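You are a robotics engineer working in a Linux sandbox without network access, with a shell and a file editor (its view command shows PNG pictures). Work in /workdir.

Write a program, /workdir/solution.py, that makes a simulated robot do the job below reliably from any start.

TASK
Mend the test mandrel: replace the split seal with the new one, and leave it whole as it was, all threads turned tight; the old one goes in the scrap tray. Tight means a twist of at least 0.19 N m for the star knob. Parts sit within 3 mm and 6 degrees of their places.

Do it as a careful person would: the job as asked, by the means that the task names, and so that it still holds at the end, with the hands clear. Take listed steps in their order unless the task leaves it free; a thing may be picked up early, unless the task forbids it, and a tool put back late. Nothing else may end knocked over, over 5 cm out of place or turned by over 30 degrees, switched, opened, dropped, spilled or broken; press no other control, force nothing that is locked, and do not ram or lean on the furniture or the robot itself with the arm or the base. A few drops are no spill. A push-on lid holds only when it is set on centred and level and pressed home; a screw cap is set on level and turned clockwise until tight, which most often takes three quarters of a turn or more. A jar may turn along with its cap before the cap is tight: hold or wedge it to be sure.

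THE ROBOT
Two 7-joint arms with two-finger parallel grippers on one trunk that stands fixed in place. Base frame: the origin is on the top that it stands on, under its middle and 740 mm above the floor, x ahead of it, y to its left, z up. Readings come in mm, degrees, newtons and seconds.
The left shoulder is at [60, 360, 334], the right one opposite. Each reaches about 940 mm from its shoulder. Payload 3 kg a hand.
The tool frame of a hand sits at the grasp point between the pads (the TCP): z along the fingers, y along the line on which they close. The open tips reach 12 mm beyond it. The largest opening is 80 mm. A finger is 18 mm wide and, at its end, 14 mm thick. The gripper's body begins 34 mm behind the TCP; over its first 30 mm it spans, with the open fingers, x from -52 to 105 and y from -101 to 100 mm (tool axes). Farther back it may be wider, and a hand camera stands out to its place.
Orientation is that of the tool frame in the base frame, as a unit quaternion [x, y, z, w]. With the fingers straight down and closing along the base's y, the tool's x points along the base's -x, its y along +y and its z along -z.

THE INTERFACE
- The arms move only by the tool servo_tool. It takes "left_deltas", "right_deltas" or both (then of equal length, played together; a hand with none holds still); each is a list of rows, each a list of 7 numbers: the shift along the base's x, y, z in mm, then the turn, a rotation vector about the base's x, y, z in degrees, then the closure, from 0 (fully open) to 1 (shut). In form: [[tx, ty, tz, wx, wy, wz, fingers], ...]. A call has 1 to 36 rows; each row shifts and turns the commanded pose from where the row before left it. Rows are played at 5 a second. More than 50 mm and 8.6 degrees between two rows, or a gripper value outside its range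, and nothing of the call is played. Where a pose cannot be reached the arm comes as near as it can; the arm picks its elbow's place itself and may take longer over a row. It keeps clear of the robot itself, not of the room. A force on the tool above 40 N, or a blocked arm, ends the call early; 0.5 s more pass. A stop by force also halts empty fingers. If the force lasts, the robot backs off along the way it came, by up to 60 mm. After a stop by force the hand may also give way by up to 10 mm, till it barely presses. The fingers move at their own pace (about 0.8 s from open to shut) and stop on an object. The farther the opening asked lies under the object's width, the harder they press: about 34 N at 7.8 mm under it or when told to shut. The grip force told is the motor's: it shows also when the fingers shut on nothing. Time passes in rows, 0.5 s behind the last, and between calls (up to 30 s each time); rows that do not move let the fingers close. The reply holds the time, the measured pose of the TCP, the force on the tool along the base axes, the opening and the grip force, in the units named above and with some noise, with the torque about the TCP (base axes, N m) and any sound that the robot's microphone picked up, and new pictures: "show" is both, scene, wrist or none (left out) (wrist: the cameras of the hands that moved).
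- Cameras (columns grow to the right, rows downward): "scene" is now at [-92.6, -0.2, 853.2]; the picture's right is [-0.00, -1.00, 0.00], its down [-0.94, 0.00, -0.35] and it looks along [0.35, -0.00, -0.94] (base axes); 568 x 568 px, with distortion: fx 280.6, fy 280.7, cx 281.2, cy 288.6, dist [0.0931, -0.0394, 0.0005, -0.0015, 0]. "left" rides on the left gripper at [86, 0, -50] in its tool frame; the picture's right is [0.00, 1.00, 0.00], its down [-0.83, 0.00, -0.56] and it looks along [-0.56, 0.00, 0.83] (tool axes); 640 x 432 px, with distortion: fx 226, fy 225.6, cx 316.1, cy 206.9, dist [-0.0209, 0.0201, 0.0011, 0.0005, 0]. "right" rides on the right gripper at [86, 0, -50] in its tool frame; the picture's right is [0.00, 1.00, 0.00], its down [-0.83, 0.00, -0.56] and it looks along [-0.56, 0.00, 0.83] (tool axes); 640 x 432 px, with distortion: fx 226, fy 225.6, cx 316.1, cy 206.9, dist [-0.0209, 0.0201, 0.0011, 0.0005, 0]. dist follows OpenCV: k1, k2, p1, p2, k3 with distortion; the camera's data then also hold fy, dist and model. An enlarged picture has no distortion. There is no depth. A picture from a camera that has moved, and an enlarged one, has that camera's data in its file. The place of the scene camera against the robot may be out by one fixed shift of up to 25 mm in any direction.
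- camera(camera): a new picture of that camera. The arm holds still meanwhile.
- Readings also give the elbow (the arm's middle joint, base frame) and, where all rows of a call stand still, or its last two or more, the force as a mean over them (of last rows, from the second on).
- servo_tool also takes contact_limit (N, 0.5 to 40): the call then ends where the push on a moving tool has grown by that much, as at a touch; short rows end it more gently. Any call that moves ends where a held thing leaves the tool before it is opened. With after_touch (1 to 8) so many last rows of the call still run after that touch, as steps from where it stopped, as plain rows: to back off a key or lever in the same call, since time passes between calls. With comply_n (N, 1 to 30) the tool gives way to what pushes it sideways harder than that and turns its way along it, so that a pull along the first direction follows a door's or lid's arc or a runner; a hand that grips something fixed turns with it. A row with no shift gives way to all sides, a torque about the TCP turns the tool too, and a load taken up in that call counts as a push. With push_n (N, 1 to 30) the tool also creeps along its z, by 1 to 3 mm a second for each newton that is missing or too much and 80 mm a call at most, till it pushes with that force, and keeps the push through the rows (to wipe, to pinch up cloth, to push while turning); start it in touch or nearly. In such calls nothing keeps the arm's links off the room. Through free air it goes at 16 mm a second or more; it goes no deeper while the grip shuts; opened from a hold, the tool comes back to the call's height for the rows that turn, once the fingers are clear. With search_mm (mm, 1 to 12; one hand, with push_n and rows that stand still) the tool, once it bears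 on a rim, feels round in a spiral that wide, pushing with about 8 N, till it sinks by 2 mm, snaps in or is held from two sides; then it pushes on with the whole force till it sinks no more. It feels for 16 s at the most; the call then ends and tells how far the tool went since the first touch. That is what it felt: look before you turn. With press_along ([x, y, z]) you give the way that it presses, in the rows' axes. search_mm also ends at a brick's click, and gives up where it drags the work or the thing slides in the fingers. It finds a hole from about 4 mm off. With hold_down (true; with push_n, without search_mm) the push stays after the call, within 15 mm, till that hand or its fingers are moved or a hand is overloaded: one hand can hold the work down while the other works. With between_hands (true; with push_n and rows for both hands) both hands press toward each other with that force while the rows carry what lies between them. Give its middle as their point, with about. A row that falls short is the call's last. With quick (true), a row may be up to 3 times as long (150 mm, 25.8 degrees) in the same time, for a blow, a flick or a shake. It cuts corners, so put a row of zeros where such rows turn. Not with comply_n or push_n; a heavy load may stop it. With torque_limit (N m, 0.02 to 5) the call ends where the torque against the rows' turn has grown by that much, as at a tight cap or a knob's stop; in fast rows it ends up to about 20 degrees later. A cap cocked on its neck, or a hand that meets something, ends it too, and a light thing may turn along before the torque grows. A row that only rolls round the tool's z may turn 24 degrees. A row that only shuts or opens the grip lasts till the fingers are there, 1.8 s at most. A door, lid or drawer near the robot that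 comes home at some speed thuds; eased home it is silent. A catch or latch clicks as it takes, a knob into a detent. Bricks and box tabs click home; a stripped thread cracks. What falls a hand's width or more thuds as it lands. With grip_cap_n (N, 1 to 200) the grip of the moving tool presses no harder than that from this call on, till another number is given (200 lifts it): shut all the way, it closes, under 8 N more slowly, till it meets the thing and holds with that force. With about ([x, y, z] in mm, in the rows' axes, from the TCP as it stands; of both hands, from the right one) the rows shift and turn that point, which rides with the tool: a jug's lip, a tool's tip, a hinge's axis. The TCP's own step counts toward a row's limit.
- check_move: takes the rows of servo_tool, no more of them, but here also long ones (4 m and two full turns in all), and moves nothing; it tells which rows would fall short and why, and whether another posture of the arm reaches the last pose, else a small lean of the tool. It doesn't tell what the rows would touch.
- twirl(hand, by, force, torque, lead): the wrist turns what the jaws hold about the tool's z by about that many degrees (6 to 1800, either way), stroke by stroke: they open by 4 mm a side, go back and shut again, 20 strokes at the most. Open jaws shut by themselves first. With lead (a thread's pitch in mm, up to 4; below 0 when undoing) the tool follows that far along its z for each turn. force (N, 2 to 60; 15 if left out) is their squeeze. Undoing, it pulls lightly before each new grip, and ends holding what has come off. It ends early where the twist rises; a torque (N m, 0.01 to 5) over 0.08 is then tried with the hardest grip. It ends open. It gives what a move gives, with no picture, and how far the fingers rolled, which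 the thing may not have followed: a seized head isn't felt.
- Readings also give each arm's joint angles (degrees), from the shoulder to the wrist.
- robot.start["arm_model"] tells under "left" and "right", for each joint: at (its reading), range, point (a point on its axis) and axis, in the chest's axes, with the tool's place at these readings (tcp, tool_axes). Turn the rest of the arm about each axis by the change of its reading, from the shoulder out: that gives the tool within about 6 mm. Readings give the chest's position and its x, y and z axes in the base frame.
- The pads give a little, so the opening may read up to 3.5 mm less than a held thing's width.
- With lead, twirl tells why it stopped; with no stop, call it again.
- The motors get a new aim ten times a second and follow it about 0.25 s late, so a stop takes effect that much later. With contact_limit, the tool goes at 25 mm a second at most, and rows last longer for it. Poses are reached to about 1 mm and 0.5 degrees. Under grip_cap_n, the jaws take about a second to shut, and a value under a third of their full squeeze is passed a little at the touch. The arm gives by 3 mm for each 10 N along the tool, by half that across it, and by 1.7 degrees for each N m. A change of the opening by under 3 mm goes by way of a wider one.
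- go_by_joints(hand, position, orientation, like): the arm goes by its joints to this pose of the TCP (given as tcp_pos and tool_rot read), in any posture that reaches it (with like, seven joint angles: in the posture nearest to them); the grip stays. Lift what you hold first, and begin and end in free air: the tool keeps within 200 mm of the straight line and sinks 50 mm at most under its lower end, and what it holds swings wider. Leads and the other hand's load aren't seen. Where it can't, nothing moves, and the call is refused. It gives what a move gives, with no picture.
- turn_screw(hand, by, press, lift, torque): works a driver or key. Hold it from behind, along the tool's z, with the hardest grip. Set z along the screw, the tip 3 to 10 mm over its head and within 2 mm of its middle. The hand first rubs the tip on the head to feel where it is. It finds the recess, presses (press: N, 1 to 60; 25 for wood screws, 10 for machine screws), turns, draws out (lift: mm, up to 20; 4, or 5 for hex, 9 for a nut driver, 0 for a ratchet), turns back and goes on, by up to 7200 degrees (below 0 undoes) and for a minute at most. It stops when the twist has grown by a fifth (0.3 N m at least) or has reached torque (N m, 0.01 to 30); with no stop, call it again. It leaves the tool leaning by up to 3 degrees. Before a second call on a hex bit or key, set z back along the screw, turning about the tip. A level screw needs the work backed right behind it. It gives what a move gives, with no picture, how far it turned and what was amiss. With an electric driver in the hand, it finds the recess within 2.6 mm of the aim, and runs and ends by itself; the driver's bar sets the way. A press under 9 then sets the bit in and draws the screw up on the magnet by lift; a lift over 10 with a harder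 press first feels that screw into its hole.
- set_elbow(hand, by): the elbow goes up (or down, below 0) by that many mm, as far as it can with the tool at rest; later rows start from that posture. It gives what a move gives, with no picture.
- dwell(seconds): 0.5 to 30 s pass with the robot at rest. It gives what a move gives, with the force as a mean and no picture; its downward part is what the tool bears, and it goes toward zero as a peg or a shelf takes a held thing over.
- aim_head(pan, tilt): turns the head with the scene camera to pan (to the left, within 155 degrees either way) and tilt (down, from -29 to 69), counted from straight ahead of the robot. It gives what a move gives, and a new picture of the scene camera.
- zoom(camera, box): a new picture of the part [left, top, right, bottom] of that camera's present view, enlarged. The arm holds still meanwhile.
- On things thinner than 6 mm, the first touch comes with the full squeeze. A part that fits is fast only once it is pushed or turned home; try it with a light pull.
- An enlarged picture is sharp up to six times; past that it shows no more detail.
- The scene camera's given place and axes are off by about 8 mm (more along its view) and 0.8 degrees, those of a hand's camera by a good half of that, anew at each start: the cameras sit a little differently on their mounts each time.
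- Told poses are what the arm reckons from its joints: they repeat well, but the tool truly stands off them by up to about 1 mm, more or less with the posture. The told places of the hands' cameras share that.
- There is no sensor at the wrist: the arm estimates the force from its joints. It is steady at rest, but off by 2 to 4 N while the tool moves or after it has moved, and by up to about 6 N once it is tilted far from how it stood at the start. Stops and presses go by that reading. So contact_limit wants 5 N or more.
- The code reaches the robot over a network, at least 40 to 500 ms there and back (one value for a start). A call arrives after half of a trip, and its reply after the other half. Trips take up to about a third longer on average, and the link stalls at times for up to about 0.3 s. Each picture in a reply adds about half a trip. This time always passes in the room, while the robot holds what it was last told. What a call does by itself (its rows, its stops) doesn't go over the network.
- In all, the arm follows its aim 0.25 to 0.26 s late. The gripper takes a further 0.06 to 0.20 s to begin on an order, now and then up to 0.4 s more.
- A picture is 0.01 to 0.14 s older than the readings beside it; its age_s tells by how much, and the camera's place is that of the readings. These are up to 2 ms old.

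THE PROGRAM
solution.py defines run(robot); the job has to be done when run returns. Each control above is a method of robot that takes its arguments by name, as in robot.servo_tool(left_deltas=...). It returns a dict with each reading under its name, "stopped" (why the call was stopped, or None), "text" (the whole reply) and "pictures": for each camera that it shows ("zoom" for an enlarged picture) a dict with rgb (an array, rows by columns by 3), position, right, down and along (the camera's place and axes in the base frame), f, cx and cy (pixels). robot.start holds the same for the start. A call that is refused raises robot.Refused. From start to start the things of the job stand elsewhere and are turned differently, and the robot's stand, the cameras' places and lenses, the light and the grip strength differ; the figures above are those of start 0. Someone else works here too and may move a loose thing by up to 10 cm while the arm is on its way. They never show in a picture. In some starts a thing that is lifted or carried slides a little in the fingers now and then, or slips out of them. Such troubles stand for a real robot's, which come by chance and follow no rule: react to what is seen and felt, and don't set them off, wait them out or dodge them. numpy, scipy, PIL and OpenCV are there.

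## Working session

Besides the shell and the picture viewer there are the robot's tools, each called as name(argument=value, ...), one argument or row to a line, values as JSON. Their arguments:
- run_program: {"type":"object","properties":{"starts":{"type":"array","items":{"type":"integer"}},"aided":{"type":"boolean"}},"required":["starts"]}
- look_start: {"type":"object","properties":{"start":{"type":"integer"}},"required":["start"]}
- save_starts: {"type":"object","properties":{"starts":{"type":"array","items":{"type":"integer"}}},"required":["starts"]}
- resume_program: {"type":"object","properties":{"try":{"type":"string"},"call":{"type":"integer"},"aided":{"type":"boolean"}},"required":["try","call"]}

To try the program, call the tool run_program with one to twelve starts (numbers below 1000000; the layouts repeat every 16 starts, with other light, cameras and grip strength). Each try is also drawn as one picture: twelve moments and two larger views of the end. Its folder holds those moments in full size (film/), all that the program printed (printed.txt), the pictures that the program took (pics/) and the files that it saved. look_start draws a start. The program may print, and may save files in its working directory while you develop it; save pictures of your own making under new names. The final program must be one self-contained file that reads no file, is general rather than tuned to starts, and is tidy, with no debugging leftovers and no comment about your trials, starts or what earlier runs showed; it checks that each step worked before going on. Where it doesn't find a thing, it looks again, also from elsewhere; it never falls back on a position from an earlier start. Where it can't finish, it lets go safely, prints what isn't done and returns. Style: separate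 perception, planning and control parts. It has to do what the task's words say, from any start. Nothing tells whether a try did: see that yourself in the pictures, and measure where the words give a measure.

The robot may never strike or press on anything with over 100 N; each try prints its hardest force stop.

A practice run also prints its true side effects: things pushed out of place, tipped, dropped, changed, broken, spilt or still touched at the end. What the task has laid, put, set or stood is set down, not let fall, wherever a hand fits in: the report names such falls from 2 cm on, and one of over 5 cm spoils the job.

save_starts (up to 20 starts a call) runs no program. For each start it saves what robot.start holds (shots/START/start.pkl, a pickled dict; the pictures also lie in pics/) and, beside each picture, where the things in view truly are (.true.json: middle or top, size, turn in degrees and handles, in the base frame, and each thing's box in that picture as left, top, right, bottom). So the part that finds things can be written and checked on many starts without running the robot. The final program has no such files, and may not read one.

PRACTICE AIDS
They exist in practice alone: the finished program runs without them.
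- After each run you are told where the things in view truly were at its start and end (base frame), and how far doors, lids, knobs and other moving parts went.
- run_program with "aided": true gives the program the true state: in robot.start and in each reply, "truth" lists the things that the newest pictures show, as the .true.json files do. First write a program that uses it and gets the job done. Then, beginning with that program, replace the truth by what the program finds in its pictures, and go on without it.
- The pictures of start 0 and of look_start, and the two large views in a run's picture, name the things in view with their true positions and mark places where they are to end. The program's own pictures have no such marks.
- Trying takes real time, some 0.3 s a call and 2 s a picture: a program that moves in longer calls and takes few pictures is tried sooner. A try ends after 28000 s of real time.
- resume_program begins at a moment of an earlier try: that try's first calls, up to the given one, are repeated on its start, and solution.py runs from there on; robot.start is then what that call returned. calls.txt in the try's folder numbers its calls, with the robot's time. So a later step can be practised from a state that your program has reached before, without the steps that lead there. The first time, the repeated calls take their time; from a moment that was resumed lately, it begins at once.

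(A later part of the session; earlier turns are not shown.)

```bash
cd /workdir && cat src/3control*
```

```text
# ======================================================================================
# Control
# ======================================================================================

CAMERA_IN_TOOL = Frame(np.array([86.0, 0.0, -50.0]), spin([0, -CAMERA_DOWN, 0]) * spin(UP * 90))
ROWS_PER_CALL = 36
TORQUE_DOUBT = 0.15  # N m by which the reading of a twist may be off
# Postures, as joint angles; the same angles give mirrored postures on the two arms.
RESTING = np.array([0.0, 0, 0, 58, 0, 122, 0])           # upper arm upright, hand high ahead
READY = np.array([55.0, 0, 0, 90, 0, 90, 0])             # upper arm upright, hand over the table
FINGERS_UP = np.array([0.0, 15, 55, 150, 150, 155, -90])  # over the table, for the other hand to take from


class Arm:
    """One arm: its readings, the pose that it was last told, and its moves."""

    def __init__(self, robot, hand):
        self.robot, self.hand = robot, hand
        self.mount, self.calibrated = np.zeros(6), False
        self.cast = colour_cast(robot.start["pictures"][hand])
        self.facing = 0.0  # the bearing that its shoulder is turned to; None while it works
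        self.read(robot.start)
        self.closure = 1 - self.width / FULL_OPENING
        self.adopt_measured_pose()

    def read(self, reply):
        def reading(name):
            return np.array(reply[f"{self.hand}_{name}"], float)
        self.tool = Frame(reading("tcp_pos"), Rotation.from_quat(reading("tool_rot")))
        self.force, self.torque = reading("ft_force"), reading("ft_torque")
        self.width, self.squeeze = float(reading("gripper_width")), float(reading("grip_force"))
        self.joints = reading("joint angles")
        return reply["stopped"] if "stopped" in reply else None

    def adopt_measured_pose(self):
        yaw, pitch, _ = (self.tool.turn * FINGERS_DOWN.inv()).as_euler("ZYX", degrees=True)
        likely = yaw_for_wrist(self.hand, self.tool.at, self.joints[6])
        self.aim, self.pose = self.tool, np.append(self.tool.at, [likely + wrap(yaw - likely), pitch])

    def rows(self, waypoints, step, turn):
        frames = [self.aim] + [tool_frame(pose) for pose in steps_along(self.pose, waypoints, step, turn)]
        rows = []
        for before, after in zip(frames, frames[1:]):
            change = np.append(after.at - before.at, (after.turn * before.turn.inv()).as_rotvec(degrees=True))
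            pieces = int(norm(change[3:]) / (turn + 0.5)) + 1
            rows += [(change / pieces).tolist() + [float(np.clip(self.closure, 0, 1))]] * pieces
        return rows

    def can_follow(self, waypoints):
        try:
            reply = self.robot.check_move(**{f"{self.hand}_deltas": self.rows(waypoints, 200, 45)})
        except self.robot.Refused:
            return False
        return "every row is in reach" in reply["text"]

    def play(self, waypoints, step=36.0, turn=7.5, **limits):
        """Move through waypoints. Returns why the robot stopped early, or None."""
        rows = self.rows(waypoints, step, turn)
        for first in range(0, len(rows), ROWS_PER_CALL):
            stopped = self.read(self.robot.servo_tool(
                **{f"{self.hand}_deltas": rows[first:first + ROWS_PER_CALL]}, **limits))
            if stopped:
                self.adopt_measured_pose()
                return stopped
        self.pose = np.array(waypoints[-1], float)
        self.aim = tool_frame(self.pose)
        return None

    def go(self, *waypoints, step=36.0):
        """Move through free air, and make sure of having arrived."""
        for route in (waypoints, waypoints[-1:], waypoints[-1:]):
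            stopped = self.play(route, step)
            if stopped:
                raise Trouble(f"the {self.hand} arm was stopped: {stopped}")
            if norm(self.tool.at - self.aim.at) < 3 and (self.tool.turn * self.aim.turn.inv()).magnitude() < 0.04:
                return
            self.adopt_measured_pose()
        raise NoWay(f"the {self.hand} arm fell short of its goal")

    def settle(self, pose, tolerance=0.35):
        """Move to a pose close by and trim away what the arm is left off it sideways."""
        self.go(pose, step=12.0)
        for _ in range(4):
            miss = (self.tool.at - pose[:3]) * [1, 1, 0]
            if norm(miss) < tolerance:
                return
            self.aim = Frame(self.aim.at + 0.7 * miss, self.aim.turn)
            self.go(pose)

    def feel(self, pose, force, step=3.0):
        """Move slowly to a pose. Returns whether a touch ended the move."""
        return self.play([pose], step, contact_limit=force) is not None

    def set_opening(self, width):
        self.closure = 1 - width / FULL_OPENING
        if abs(self.width - width) > 1:
            self.read(self.robot.servo_tool(**{f"{self.hand}_deltas": [[0.0] * 6 + [self.closure]]}))

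    @property
    def holding(self):
        return self.squeeze > 3 and self.width > 8

    def reach_down(self, pose, opening, allowance):
        """From over a pose, go straight down to it, or to a touch at most so far above it."""
        self.set_opening(opening)
        self.settle(shifted(pose, UP * 24), tolerance=0.7)
        if self.feel(pose, 8) and self.tool.at[2] > pose[2] + allowance:
            raise Trouble("the fingers met something on their way down")

    def close_round(self, load, grip):
        """From over a part, go down round it and shut the fingers on it."""
        part = load.part
        self.reach_down(grip, part.opening, 3.5)
        self.set_opening(0.0)
        if not self.holding or not (load.askew or -9 < self.width - 2 * part.radius < 4):
            raise Trouble(f"the fingers shut to {self.width:.0f} mm, not on the {part.name}")

    def twirl(self, degrees, **options):
        """Turn the knob along its thread. Returns the robot's word on why it stopped."""
        stopped = self.read(self.robot.twirl(hand=self.hand, by=degrees, force=25,
                                             lead=float(np.copysign(THREAD_PITCH, degrees)), **options))
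        self.adopt_measured_pose()
        self.closure = 1.0 if self.holding else 1 - self.width / FULL_OPENING
        return stopped or ""

    def steady_twist(self):
        """The torque about the upright, read at rest."""
        self.read(self.robot.dwell(seconds=0.5))
        return self.torque[2]

    def bears_twist(self, twist):
        """Whether what the fingers grip stands up to a clockwise twist."""
        slack = self.steady_twist()
        for _ in range(8):
            self.play([self.pose - [0, 0, 0, 1.2, 0]])
            if (self.torque[2] + self.steady_twist()) / 2 - slack > twist + TORQUE_DOUBT:
                return True
        return False

    def look(self, points=None):
        """A picture of the hand's camera: all of its view, or enlarged round some points."""
        if points is None:
            picture = self.robot.camera(camera=self.hand)["pictures"][self.hand]
        else:
            whole = self.robot.start["pictures"][self.hand]
            local = (self.tool * CAMERA_IN_TOOL).into(points)
            pixels = local[:, :2] / np.maximum(local[:, 2:], 20) * whole["f"] + [whole["cx"], whole["cy"]]
            size = np.array(np.shape(whole["rgb"])[1::-1])
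            low = np.clip(pixels.min(0) - 18, 0, size - 60)
            box = [int(edge) for edge in (*low, *np.clip(pixels.max(0) + 18, low + 60, size))]
            picture = self.robot.zoom(camera=self.hand, box=box)["pictures"]["zoom"]
        view = View(picture, self.mount, self.cast)
        view.hide_hand(self.tool, self.width)
        return view

    def pose_at_joints(self, joints):
        model = self.robot.start["arm_model"][self.hand]
        moved = Frame(np.array(self.robot.start["chest position"], float), Rotation.identity())
        for angle, reading, point, axis in zip(joints, model["at"], model["point"], model["axis"]):
            turn = spin(unit(np.array(axis, float)) * (angle - reading))
            moved = moved * Frame(point - turn.apply(point), turn)
        return moved * Frame(np.array(model["tcp"], float), Rotation.from_matrix(np.array(model["tool_axes"]).T))

    def swing(self, *postures):
        """Go through postures by the joints."""
        for joints in postures:
            goal = self.pose_at_joints(joints)
            if norm(goal.at - self.tool.at) < 10:
                continue
            stopped = self.read(self.robot.go_by_joints(
                hand=self.hand, position=goal.at.tolist(), orientation=goal.turn.as_quat().tolist(),
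                like=joints.tolist()))
            self.adopt_measured_pose()
            if stopped:
                raise Trouble(f"the {self.hand} arm was stopped: {stopped}")

    def roll_forearm(self, posture):
        """Go to a posture with the hand the other way up, in short swings."""
        count = int(abs(posture[4] - self.joints[4]) / 15) + 1
        self.swing(*np.linspace(self.joints, posture, count + 1)[1:])

    def rest(self, facing):
        """Hold the hand high ahead of its shoulder, whose slim side is turned to a bearing."""
        if self.facing is None:
            self.swing(READY)
        below = np.append(self.pose_at_joints(RESTING).at - [8, 0, 100], [0, 0])
        self.go(at_height(self.pose, np.clip(self.pose[2], HIGH + 50, below[2])), below)
        self.swing(RESTING + SIDE[self.hand] * facing * np.array([-1, 0, 1, 0, 0, 0, 0]))
        self.facing = facing

    def wake(self):
        """Come from the start, from rest or from high over the table to the first survey pose."""
        at_start, self.facing = self.facing == 0, None
        if not at_start:
            self.swing(READY)
        self.go(at_height(self.pose, HIGH + 50), survey_poses(self.hand, 0)[0])
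```

```bash
cd /workdir && cat src/4job*
```

```text
# ======================================================================================
# The job
# ======================================================================================

PARTS = (KNOB, RING, OLD_SEAL, NEW_SEAL)
TRIES = 8
RESTING_BEARING = 70.0  # a resting arm's shoulder is turned this far toward the other arm


class Job:
    """The steps of the repair. One arm works at a time while the other rests out of its way."""

    def __init__(self, robot):
        self.robot = robot
        self.arm, self.idle = Arm(robot, "right"), Arm(robot, "left")
        self.bench = Bench()
        self.load = None

    # ---- Getting about ----

    def find_route(self, goals, checks=60):
        """The first of some poses that the hand can get to, and its route to the hover over it."""
        options = ((goal, route) for goal in goals for route in islice(
            routes(self.bench, self.arm.hand, self.arm.pose, hover_over(self.bench, goal), self.arm.width, self.load), 6))
        for goal, route in islice(options, checks):
            if self.arm.can_follow(route + [goal]):
                return goal, route
        raise NoWay(f"the {self.arm.hand} hand finds no way to its goal")

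    def travel(self, *poses):
        """Go to the first of some poses that the hand can get to."""
        arm = self.arm
        for pose in poses:
            if np.allclose(pose, arm.pose):
                return
            high = min(arm.pose[2], pose[2]) > HIGH - 50
            for route in [[pose]] if high else routes(self.bench, arm.hand, arm.pose, pose, arm.width, self.load):
                if arm.can_follow(route):
                    arm.go(*route)
                    return
        raise NoWay(f"the {arm.hand} hand finds no way to where it would look")

    def withdraw(self):
        self.travel(*(survey_poses(self.arm.hand, round_number)[0] for round_number in (0, 2)))

    def use(self, hand):
        if hand != self.arm.hand:
            self.withdraw()
            self.arm.rest(SIDE[hand] * RESTING_BEARING)
            self.arm, self.idle = self.idle, self.arm
            self.arm.wake()
        if not self.arm.calibrated:
            self.calibrate_camera()

    def make_room(self, point):
        """Turn the resting arm's shoulder out of the way of work close to it."""
        wrist = wrist_centre(self.arm.hand, np.append(point, [0, 0])) - SHOULDER[self.idle.hand]
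        if norm(wrist[:2]) < 260 and abs(bearing(wrist) - self.idle.facing) > 20:
            self.idle.rest(bearing(wrist))

    # ---- Looking ----

    def wide_view(self):
        view = self.arm.look()
        view.hide_robot()
        if self.load:
            view.hide((self.arm.tool * self.load.frame).out(1.2 * rim_points(self.load.part)))
        return view

    def loose_parts(self):
        return [part for part in self.bench.parts if part not in self.bench.stack()]

    def survey(self, needed, hoped_for=()):
        """Look over the table, from other places too, till the things with these names are seen."""
        missing = {*needed, *hoped_for}
        for round_number in range(SURVEY_ROUNDS):
            views = []
            for pose in survey_poses(self.arm.hand, round_number):
                try:
                    self.travel(pose)
                except NoWay:
                    continue
                views.append(self.wide_view())
            if views:
                parts = [part for part in PARTS if part.name in missing or part in self.loose_parts()]
                missing -= update_bench(self.bench, views, parts)
            if not missing:
                return
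        if missing & set(needed):
            raise Trouble("not found: " + ", ".join(missing & set(needed)))

    def mandrel_view(self):
        return self.arm.look(self.bench.mandrel.out(np.vstack([BOLTS, circle(24, self.bench.column_height())])))

    def calibrate_camera(self):
        """Look at the mandrel from several sides to learn its axis and how the hand's camera sits."""
        views, stack = [], self.bench.stack()
        for pose in mandrel_view_poses(self.bench, self.arm.hand):
            self.travel(pose)
            views.append(self.mandrel_view())
        self.arm.mount, self.bench.mandrel = calibrate(
            views, self.bench.mandrel, 1.0 if self.idle.calibrated else 20.0, stack[-1] if stack else None)
        self.arm.calibrated = True
        self.bench.parts.update({part: self.bench.mandrel * flat_frame(0, 0, part.seat) for part in stack})

    def fit_close_up(self, part, near):
        view = self.arm.look(near + corners(-np.full(3, part.radius), np.full(3, part.radius)))
        if self.bench.on_post(near):
            return fit_on_post([view], part, self.bench.mandrel)
        return fit_lying([view], part, near, self.bench.floors_near(near))

    def look_closely(self, part, near):
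        """Look for a part under the hand, if need be from a second side. Returns its pose, or None."""
        hover, fits = self.arm.pose, [self.fit_close_up(part, near)]
        if fits[0][1] < 0.8:
            with suppress(NoWay):
                self.travel(*second_look_poses(self.arm.hand, hover))
                fits.append(self.fit_close_up(part, near))
                self.travel(hover)
        frame, support = best_fit(fits)
        if support < 0.68:
            self.bench.parts.pop(part, None)
            return None
        self.bench.parts[part] = frame
        return frame

    def search(self, part):
        """Look for a lost part: on the post, then all over the table."""
        self.travel(mandrel_view_poses(self.bench, self.arm.hand)[-1])
        if not self.look_closely(part, self.bench.mandrel.at + UP * (part.seat + 8)):
            self.look_round_for(part)

    def look_round_for(self, part):
        """From on high, take an enlarged look at each spot where a part seems to lie."""
        fits = [(None, 0.66)]
        for pose in chain(*(survey_poses(self.arm.hand, number) for number in range(SURVEY_ROUNDS))):
            with suppress(NoWay):
                self.travel(pose)
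                view = self.wide_view()
                update_bench(self.bench, [view], self.loose_parts())
                for place, _ in spot_part(view, part):
                    if best_fit(fits)[1] < 0.8:
                        fits.append(self.fit_close_up(part, place))
            if best_fit(fits)[1] >= 0.8:
                break
        if best_fit(fits)[0] is None:
            raise Trouble(f"the {part.name} is nowhere to be seen")
        self.bench.parts[part] = best_fit(fits)[0]

    def check_load(self):
        """Make sure that the load is still held, and see how it lies in the fingers now."""
        part, tool = self.load.part, self.arm.tool
        held = self.load.frame.out(1.25 * rim_points(part))
        view = self.arm.look(tool.out(np.vstack([held, held + UP * 10])))
        frame, support = fit_held(view, part, tool, self.load.frame)
        if not self.arm.holding:
            raise Trouble(f"the {part.name} has left the fingers")
        if support > 0.55 and not self.load.askew:
            self.load.frame = frame

    # ---- Picking up ----

    def approach(self, part, plan, opening):
        """Bring the hand over a part, following it if it has been moved. Returns the pose to go down to."""
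        for _ in range(5):
            expected = self.bench.parts[part]
            self.make_room(expected.at)
            self.arm.set_opening(FULL_OPENING)
            goal, route = self.find_route(plan(self.bench, self.arm.hand, part, self.arm.pose[3]))
            self.arm.go(*route[:-1])
            if not self.bench.on_post(expected.at):
                update_bench(self.bench, [self.wide_view()], self.loose_parts())
                if not self.still_suits(goal, part, expected, opening):
                    continue
            self.arm.go(route[-1])
            if not self.look_closely(part, self.bench.parts[part].at):
                raise Trouble(f"the {part.name} is not where it was")
            if self.still_suits(goal, part, expected, opening) and np.allclose(self.arm.pose, route[-1]):
                return shifted(goal, self.bench.parts[part].at - expected.at)
        raise Trouble(f"the place of the {part.name} does not settle")

    def still_suits(self, goal, part, expected, opening):
        """Whether a pose that was planned at a part holds good after a new look."""
        seen = self.bench.parts[part]
        pose = shifted(goal, seen.at - expected.at)
        return (norm(seen.at - expected.at) < 6 and norm(seen.axis - expected.axis) < 0.2
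                and ease(self.bench, self.arm.hand, pose, finger_points(opening), part) is not None)

    def slide_clear(self, part):
        """Shift a hemmed-in part with the very fingertips to where there is room to grip it."""
        arm = self.arm
        start = self.approach(part, stroke_poses, STROKE_OPENING)
        frame = self.bench.parts[part]
        shift = stroke(frame, start)
        arm.reach_down(start, STROKE_OPENING, 2.5)
        if dips_into_hole(frame, start):  # pinched and just lifted, it does not drag a tray along
            arm.set_opening(0.0)
            arm.play([shifted(start, UP * 6), shifted(start, UP * 6 + shift), shifted(start, UP + shift)],
                     step=3.0, contact_limit=12)
            arm.set_opening(STROKE_OPENING)
        else:
            arm.feel(shifted(arm.pose, shift), 10)
        arm.go(hover_over(self.bench, arm.pose), step=12.0)
        arm.set_opening(FULL_OPENING)
        if not self.look_closely(part, frame.at + 0.9 * shift):
            raise Trouble(f"the {part.name} did not come along")

    def get_at(self, part, hands):
        """Bring the first hand that can over a part, which is slid clear if need be. Returns the grip pose."""
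        for plan, hand in product((grip_poses, stroke_poses), hands):
            if plan(self.bench, hand, part, 0.0):
                with suppress(NoWay):
                    self.use(hand)
                    if plan is stroke_poses:
                        self.slide_clear(part)
                    return self.approach(part, grip_poses, part.opening)
        del self.bench.parts[part]  # so that it is looked for afresh
        raise Trouble(f"no hand gets at the {part.name}")

    def unscrew(self, grip):
        """Turn the gripped knob till it comes off its thread."""
        for turns in range(1, 13):
            self.arm.twirl(-360)
            if self.arm.holding:
                self.arm.set_opening(0.0)
                return
            self.arm.go([*shifted(grip, UP * min(turns, 7) * THREAD_PITCH)[:3], self.arm.pose[3], 0.0])
        raise Trouble("the star knob does not come off")

    def pick(self, part, destination):
        """Take up a part, if possible with a hand that also reaches its destination."""
        frame = self.bench.parts[part]
        hands = ["right", "left"]
        if part is KNOB and frame.tilt > 150:  # it will change hands, so both must be ready
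            self.use("left")
            hands.reverse()
        hands.sort(key=lambda hand: (not reaches_upright(hand, frame.at), not reaches_upright(hand, destination)))
        grip = self.get_at(part, hands)
        self.arm.close_round(gripped(part, self.bench.parts[part], tool_frame(grip)), grip)
        load = gripped(part, self.bench.parts[part], self.arm.tool)
        if part is KNOB and self.bench.on_post(grip):
            self.unscrew(grip)
        del self.bench.parts[part]
        self.load = load
        if self.arm.feel(hover_over(self.bench, self.arm.pose), 22, step=5.0) or not self.arm.holding:
            self.release()
            raise Trouble(f"the {part.name} did not come along")

    def turn_over(self):
        """Right an upturned knob: its hand holds it up from below, and the other takes it from above."""
        giver, taker = self.arm, self.idle
        self.check_load()
        if abs(self.load.level_pitch) > 8 or self.load.askew or not taker.calibrated:
            raise NoWay("the star knob cannot be passed on as it is held")
        self.withdraw()
        taker.rest(0.0)
        try:
            giver.swing(READY)
            giver.roll_forearm(FINGERS_UP)
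            self.check_load()
            offered = giver.tool * self.load.frame
            grip = taking_pose(taker.hand, giver.tool, offered)
            taker.go(shifted(grip, UP * 90))
            taker.close_round(gripped(KNOB, offered, tool_frame(grip)), grip)
            self.arm, self.idle, self.load = taker, giver, gripped(KNOB, offered, taker.tool)
        finally:
            self.idle.set_opening(FULL_OPENING)
            taker.go(at_height(taker.pose, max(taker.pose[2], giver.tool.at[2] + 90)), step=20.0)
            taker.rest(SIDE[giver.hand] * RESTING_BEARING)
            giver.roll_forearm(READY)
            self.idle.rest(SIDE[self.arm.hand] * RESTING_BEARING)
            self.arm.wake()

    # ---- Putting down ----

    def release(self):
        """Open the fingers and draw them up clear of what they held."""
        self.arm.set_opening(self.load.part.opening)
        self.load = None
        self.arm.go(hover_over(self.bench, self.arm.pose), step=12.0)
        self.arm.set_opening(FULL_OPENING)

    def lay_down(self, find_spots):
        """Set the load down on the first of some spots that can be had, and see that it lies there."""
        arm, part = self.arm, self.load.part
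        for _ in range(4):
            goal, route = self.find_route(pose for spot in islice(find_spots(), 12) for pose in
                                          laying_poses(self.bench, arm.hand, self.load, spot, arm.pose[3])[:3])
            spot = tool_frame(goal).out(self.load.frame.at)
            arm.go(*route[:-1])
            before = things_distance(self.bench, spot[None])
            update_bench(self.bench, [self.wide_view()], self.loose_parts())
            if (abs(things_distance(self.bench, spot[None]) - before) < 8
                    and ease(self.bench, arm.hand, goal, finger_points(part.opening), part) is not None):
                break
        else:
            raise Trouble(f"no settled spot for the {part.name}")
        arm.go(route[-1])
        self.check_load()
        goal = laying_pose(self.bench, self.load, spot, *goal[3:])
        arm.feel(shifted(goal, UP * 5), 8, step=5.0)
        arm.feel(shifted(goal, UP * -2), 6, step=1.2)
        if not arm.holding or arm.tool.at[2] > goal[2] + 6:
            raise Trouble(f"the {part.name} did not get down to its spot")
        self.release()
        if not self.look_closely(part, spot):
            raise Trouble(f"the {part.name} is not where it was laid")

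    def lay_aside(self, hands=None):
        self.lay_down(lambda: free_spots(self.bench, hands or [self.arm.hand], self.load.part))

    def lay_in_scrap_tray(self):
        self.lay_down(lambda: tray_spots(self.bench.scrap_tray))
        if not self.is_scrapped():
            raise Trouble("the split seal does not lie flat in the scrap tray")

    def is_scrapped(self):
        seal = self.bench.parts[OLD_SEAL]
        return covers(self.bench.scrap_tray, TRAY, seal.at, OLD_SEAL.radius - 2) and abs(seal.axis[2]) > 0.99

    def lower_onto_post(self, height):
        """Centre the load over the post and lower it till its middle is at a height, or under it."""
        arm, part = self.arm, self.load.part
        yaw = post_yaw(self.bench, arm.hand)

        def seated(axis):
            if abs(self.load.level_pitch) > 24 or self.load.askew:
                raise NoWay(f"the {part.name} lies too askew in the fingers")
            return carrying_pose(self.load, axis + UP * height, yaw, self.load.level_pitch)

        arm.go(*self.find_route([seated(self.bench.mandrel.at)])[1])
        axis = sight_axis(arm.look(self.bench.mandrel.out(BOLTS)), self.bench.mandrel)
        self.check_load()
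        goal = seated(axis)
        over_stud = shifted(goal, UP * (STUD_TOP + 4 + part.height / 2 - height))
        if arm.feel(over_stud, 8, step=5.0):
            raise Trouble(f"the {part.name} met the stud too soon")
        arm.settle(over_stud)
        arm.feel(shifted(goal, -UP), 7 if part is KNOB else 14, step=1.0 if part is KNOB else 2.5)
        if arm.holding and arm.tool.at[2] > goal[2] + 2:
            arm.play([arm.pose] * 4, push_n=10, search_mm=4, press_along=[0, 0, -1])
            arm.adopt_measured_pose()
        if not arm.holding or arm.tool.at[2] > goal[2] + 2:
            raise Trouble(f"the {part.name} did not go down on the post")

    def slide_onto_post(self):
        part = self.load.part
        self.lower_onto_post(part.seat)
        self.release()
        self.check_seated(part)

    def check_seated(self, part):
        seat = self.bench.mandrel.at + UP * part.seat
        frame = self.look_closely(part, seat)
        if frame is None or norm(frame.at - seat) > 2.8 or frame.tilt > 5:
            raise Trouble(f"the {part.name} is not on its seat")

    def screw_on(self):
        """Set the knob on the stud and turn it till it stands up to the twist that is asked for."""
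        arm = self.arm
        self.lower_onto_post(STUD_TOP + KNOB.height / 2 - 3.5)
        knob = self.bench.parts[KNOB] = arm.aim * self.load.frame
        self.load = None
        square = np.append(knob.at + UP * KNOB.grip_height, [arm.pose[3], 0.0])
        if norm(square - arm.pose) > 2:  # the wrist must turn about the knob's own axis
            arm.set_opening(KNOB.opening)
            arm.settle(square)
        for _ in range(12):
            stiff = "twist" in arm.twirl(360, torque=1.6 * TIGHT)
            if arm.width < 2 * KNOB_HUB_RADIUS:
                del self.bench.parts[KNOB]
                raise Trouble("the star knob has come off the stud")
            arm.go(np.array([*knob.at[:2], max(arm.pose[2], KNOB.seat + KNOB.grip_height), arm.pose[3], 0.0]))
            if stiff:
                arm.settle(arm.pose)
                arm.set_opening(0.0)
                if arm.holding and arm.bears_twist(TIGHT):
                    break
        else:
            raise Trouble("the star knob does not get tight")
        arm.set_opening(FULL_OPENING)
        arm.go(hover_over(self.bench, arm.pose), step=12.0)
        self.check_seated(KNOB)

    # ---- Steps, each tried again from what is then seen ----

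    def get_ready(self):
        self.idle.rest(-SIDE[self.idle.hand] * RESTING_BEARING)
        self.arm.wake()
        self.survey(["mandrel"], ["leaflet"])
        self.bench.parts.update({part: self.bench.mandrel * flat_frame(0, 0, part.seat) for part in PARTS[:3]})
        self.calibrate_camera()
        self.withdraw()
        self.bench = Bench(self.bench.mandrel, parts=self.bench.parts)
        self.survey(["scrap tray", NEW_SEAL.name], ["leaflet", "seal tray"])

    def move(self, part, put):
        """Pick up a part and put it; where that hand or grip cannot, lay it down to be taken anew."""
        for _ in range(4):
            if self.load is None:
                if part not in self.bench.parts:
                    self.search(part)
                self.pick(part, self.bench.scrap_tray.at if part is OLD_SEAL else self.bench.mandrel.at + UP * part.seat)
            try:
                if self.load.upturned:
                    self.turn_over()
                return put()
            except NoWay:
                self.lay_aside(list(SIDE))
        raise Trouble(f"no hand gets the {part.name} to its place")

    def check_scrap(self):
        if self.load is None:
            self.look_round_for(OLD_SEAL)
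        if self.load or not self.is_scrapped():
            self.move(OLD_SEAL, self.lay_in_scrap_tray)

    def back_off(self):
        """After a trouble: keep what is still held, and draw the hand up into free air."""
        arm = self.arm
        arm.steady_twist()
        if self.load and not arm.holding:
            self.load = None
        if self.load is None and arm.squeeze > 3 and arm.width > 3:
            arm.set_opening(min(arm.width + 8, FULL_OPENING))
        if arm.pose[2] < STUD_TOP + 30:
            arm.play([hover_over(self.bench, arm.pose)], step=8.0)
        if self.load is None:
            arm.set_opening(FULL_OPENING)

    def attempt(self, step):
        """Do a step. After a trouble, try again; after several, straighten the arm and look round first."""
        for troubles in range(TRIES):
            try:
                if troubles:
                    self.back_off()
                if troubles > 1 and self.bench.mandrel:
                    self.withdraw()
                    self.arm.wake()
                    self.survey([])
                step()
                return True
            except (Trouble, self.robot.Refused) as trouble:
                print(f"Trouble: {trouble}.")
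        return False

    def let_go(self):
        """Set down what is still held: on a free spot, or else on whatever lies under the hand."""
        with suppress(Trouble, self.robot.Refused):
            self.back_off()
            if self.load:
                self.lay_aside()
        if self.load:
            self.arm.feel(at_height(self.arm.pose, 15), 7, step=5.0)
            self.release()

    def steps(self):
        return [("find the things", self.get_ready),
                ("take off the star knob", lambda: self.move(KNOB, self.lay_aside)),
                ("take off the pressure ring", lambda: self.move(RING, self.lay_aside)),
                ("lay the split seal in the scrap tray", lambda: self.move(OLD_SEAL, self.lay_in_scrap_tray)),
                ("fit the new seal", lambda: self.move(NEW_SEAL, self.slide_onto_post)),
                ("refit the pressure ring", lambda: self.move(RING, self.slide_onto_post)),
                ("screw the star knob on tight", lambda: self.move(KNOB, self.screw_on)),
                ("see that the split seal still lies in the scrap tray", self.check_scrap)]


def run(robot):
    job = Job(robot)
    steps = job.steps()
    while steps and job.attempt(steps[0][1]):
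        steps.pop(0)
    with suppress(Trouble, robot.Refused):
        if steps:
            job.let_go()
        job.withdraw()
    print(f"Not done: {'; '.join(name for name, _ in steps)}." if steps else "The mandrel is mended.")
```

```bash
cd /workdir && sed -n 145,250p src/1perception.py && cat build.sh dev/drop.py dev/lg.sh dev/ar.sh && ls runs | tail -30
```

```text
    steps = np.arange(-3, 4)
    for gap, step, turn in stages:
        score, x, y, heading = outline_contrast(views, layers, probes(gap), x + step * steps,
                                                y + step * steps, heading + turn * steps)
    return flat_frame(x, y, 0.0, heading), score


def search_table(views, layers, pairs, last, steps=(14, 14), headings=range(-90, 90, 15)):
    """A rough pose: anywhere on the table, or within a hand's move of where the thing was last."""
    low, high = ((0, -480), (500, 560)) if last is None else (last.at[:2] - 125, last.at[:2] + 125)
    xs, ys = (np.arange(*span) for span in zip(low, high, steps))
    _, x, y, heading = outline_contrast(views, layers, pairs, xs, ys, headings)
    return flat_frame(x, y, 0, heading)


def best_fit(fits):
    return max(fits, key=lambda fit: fit[1])


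def find_plate(views):
    layers = [-np.minimum(view.redness, 0.05) / 0.08 for view in views]
    probes = rectangle_probes(PLATE)
    rough = search_table(views, layers, probes(11.0), None)
    frame, score = best_fit(refine_outline(views, layers, probes, rough * flat_frame(0, 0, 0, quarter),
                                           [(7.0, 3.5, 3.0), (4.0, 1.2, 1.0)]) for quarter in (0, 90))
    return frame if score > 0.45 else None


def yellowness(view):
    return np.clip(view.greenness - 0.15, 0, 0.4) / 0.2


def share_shown(views, points):
    return np.any([view.shows(view.project(points)) for view in views], axis=0).mean()


def find_tray(views, yellow, last):
    """Find a tray by the colour of its floor and by its bright rim; None if it is not well seen."""
    shine = [(view.light + view.redness) / 0.12 for view in views]
    colour = [yellowness(view) if yellow else bright * 0.3 - 4 * yellowness(view)
              for view, bright in zip(views, shine)]
    floor = rectangle_probes(TRAY * [1, 1, 0])(24.0)[0], rectangle_probes(TRAY)(12.0)[1]

    def fit(guess, bonus):
        frame, rim = refine_outline(views, shine, tray_rim_probes, guess, [(2.5, 1.2, 1.0), (1.5, 0.4, 0.3)])
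        fill = outline_contrast(views, colour, floor, frame.at[:1], frame.at[1:2], [frame.heading])[0]
        seen = share_shown(views, frame.out(tray_rim_probes(0.0)[0])) > 0.55 and rim > 0.2 and fill > 0.1
        return frame, seen * (rim + fill / 3 + bonus)

    rough, steps = search_table(views, colour, floor, last), np.arange(-24, 25, 3.0)
    fits = [fit(last, 0.1)] if last else []
    for first in (-45, 45):
        _, x, y, heading = outline_contrast(views, shine, tray_rim_probes(3.0), rough.at[0] + steps,
                                            rough.at[1] + steps, range(first, first + 90, 3))
        fits.append(fit(flat_frame(x, y, 0, heading), 0.0))
    frame, score = best_fit(fits)
    return frame if score > 0.47 else None


def find_leaflet(views, last):
    light = [view.light / 0.15 for view in views]
    paper = [cv2.morphologyEx(layer, cv2.MORPH_CLOSE, np.ones((5, 5))) for layer in light]
    rough = search_table(views, paper, leaflet_probes(9.0), last, (7, 16), range(-39, 40, 3))
    frame, score = refine_outline(views, light, leaflet_probes, rough, [(6.0, 3.5, 0.8), (4.0, 1.2, 0.3)])
    if last and refine_outline(views, light, leaflet_probes, last, [(4.0, 1.5, 0.4)])[1] > score - 0.2:
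        return last
    return frame if score > 0.6 else None


def leaflet_corners(leaflet):
    half, top = LEAFLET[1] / 2 + 2, LEAFLET[2] + 4
    return leaflet.out([(x, y, z) for y in (-half, half)
                        for x, z in ((0, 0), (top * LEAFLET_LEAN, top), (LEAFLET[0], 0))])


# ---- Parts: a model's outline is fitted to the edges in the picture ----

@dataclass
class Edges:
    """Points of a part's outline (in its own frame) and the picture's edges next to them."""
    view: View
    points: np.ndarray
    normals: np.ndarray
    pixels: np.ndarray
    weights: np.ndarray
    colour: np.ndarray  # how well what lies just inside of each edge suits the part
    scale: float

    def misses(self, frame):
        offsets = self.view.project(frame.out(self.points)) - self.pixels
        return (offsets * self.normals).sum(1) / self.scale

    def residuals(self, frame, spread):
        misses = self.misses(frame) / max(spread, 0.4 / self.scale)
        return self.weights * np.sign(misses) * np.sqrt(np.log1p(misses ** 2))

    def hits(self, frame):
        return (abs(self.misses(frame)) < max(0.6, 0.9 / self.scale)) & (self.weights > 0.3)


def within_knob(points, sight):
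    """Which points of a lower edge of the knob are seen against, or hidden by, the rest of it."""
    def at_level(z):
        return (points + sight * ((z - points[:, 2]) / sight[:, 2])[:, None])[:, :2]
    if points[0, 2] > KNOB_UNDERSIDE - 1:
        return norm(at_level(-KNOB.height / 2)) < KNOB_HUB_RADIUS
#!/bin/sh
# usage: build.sh [dev] [extra files]
cd /workdir
cat src/0head.py src/1perception.py src/2planning.py src/3control.py src/4job.py > solution.py
if [ "$1" = dev ]; then shift; cat dev/harness.py "$@" >> solution.py; fi
python3 -c "import solution"

_play = Arm.play
_D = dict(rng=None, left=4)
def _p(self, waypoints, step=36.0, turn=7.5, **limits):
    j = _S['job']
    if _D['rng'] is None: _D['rng'] = np.random.default_rng(int(np.asarray(self.robot.start['pictures']['right']['rgb']).sum()) % 100000 + SEED)
    rng = _D['rng']
    if j.load and self is j.arm and len(waypoints) > 1 and not limits and _D['left'] and max(w[2] for w in waypoints) < 200 and rng.random() < (0.55 if j.load.part is KNOB else 0.35):
        rows = self.rows(waypoints, step, turn)[:36]
        k = int(rng.integers(0, len(rows))); rows = [list(r) for r in rows[:k + 3]]
        for r in rows[k:]: r[6] = 1 - min(80, self.width + 8) / 80
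        _D['left'] -= 1; _log('INJECTED DROP', j.load.part.name)
        self.read(self.robot.servo_tool(**{f'{self.hand}_deltas': rows}))
        self.read(self.robot.servo_tool(**{f'{self.hand}_deltas': [[0.0] * 6 + [1.0]]}))
        self.adopt_measured_pose()
        return 'DROP ' + j.load.part.name
    return _play(self, waypoints, step, turn, **limits)
Arm.play = _p
SEED = 0
#!/bin/sh
# lg.sh RUN from to [all]
awk -v a=$2 -v b=$3 '$1>=a && $1<=b' runs/$1/log.txt | if [ -n "$4" ]; then cat; else grep -v -E '^ *[0-9]+ +[0-9.]+ +(servo|dwell).*\]  $|zoom|camera|find_route|> (use|move|approach|release)'; fi | sed -e 's/  */ /g; s/\[ /[/g; s/the force on the tool changed by as much as was asked.*/TOUCH/; s/contact_limit/cl/' | cut -c1-${W:-190}
#!/bin/sh
# ar.sh RUN PATTERN before after [all]
n=$(grep -E "$2" runs/$1/log.txt | head -${K:-1} | tail -1 | awk '{print $1}')
dev/lg.sh $1 $((n-$3)) $((n+$4)) $5 | grep -v -E "find_(tray|leaflet|part|route)|camera|> use|! (move|pick|approach)"
022_start21
022_start23
022_start24
022_start26
022_start30
023_start11
023_start15
023_start17
023_start2
023_start22
023_start24
023_start29
023_start9
024_start11
024_start17
024_start24
024_start27
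024_start30
024_start8
025_start24
026_start0
026_start10
026_start12
026_start13
026_start15
026_start3
026_start4
026_start5
026_start6
026_start7
```

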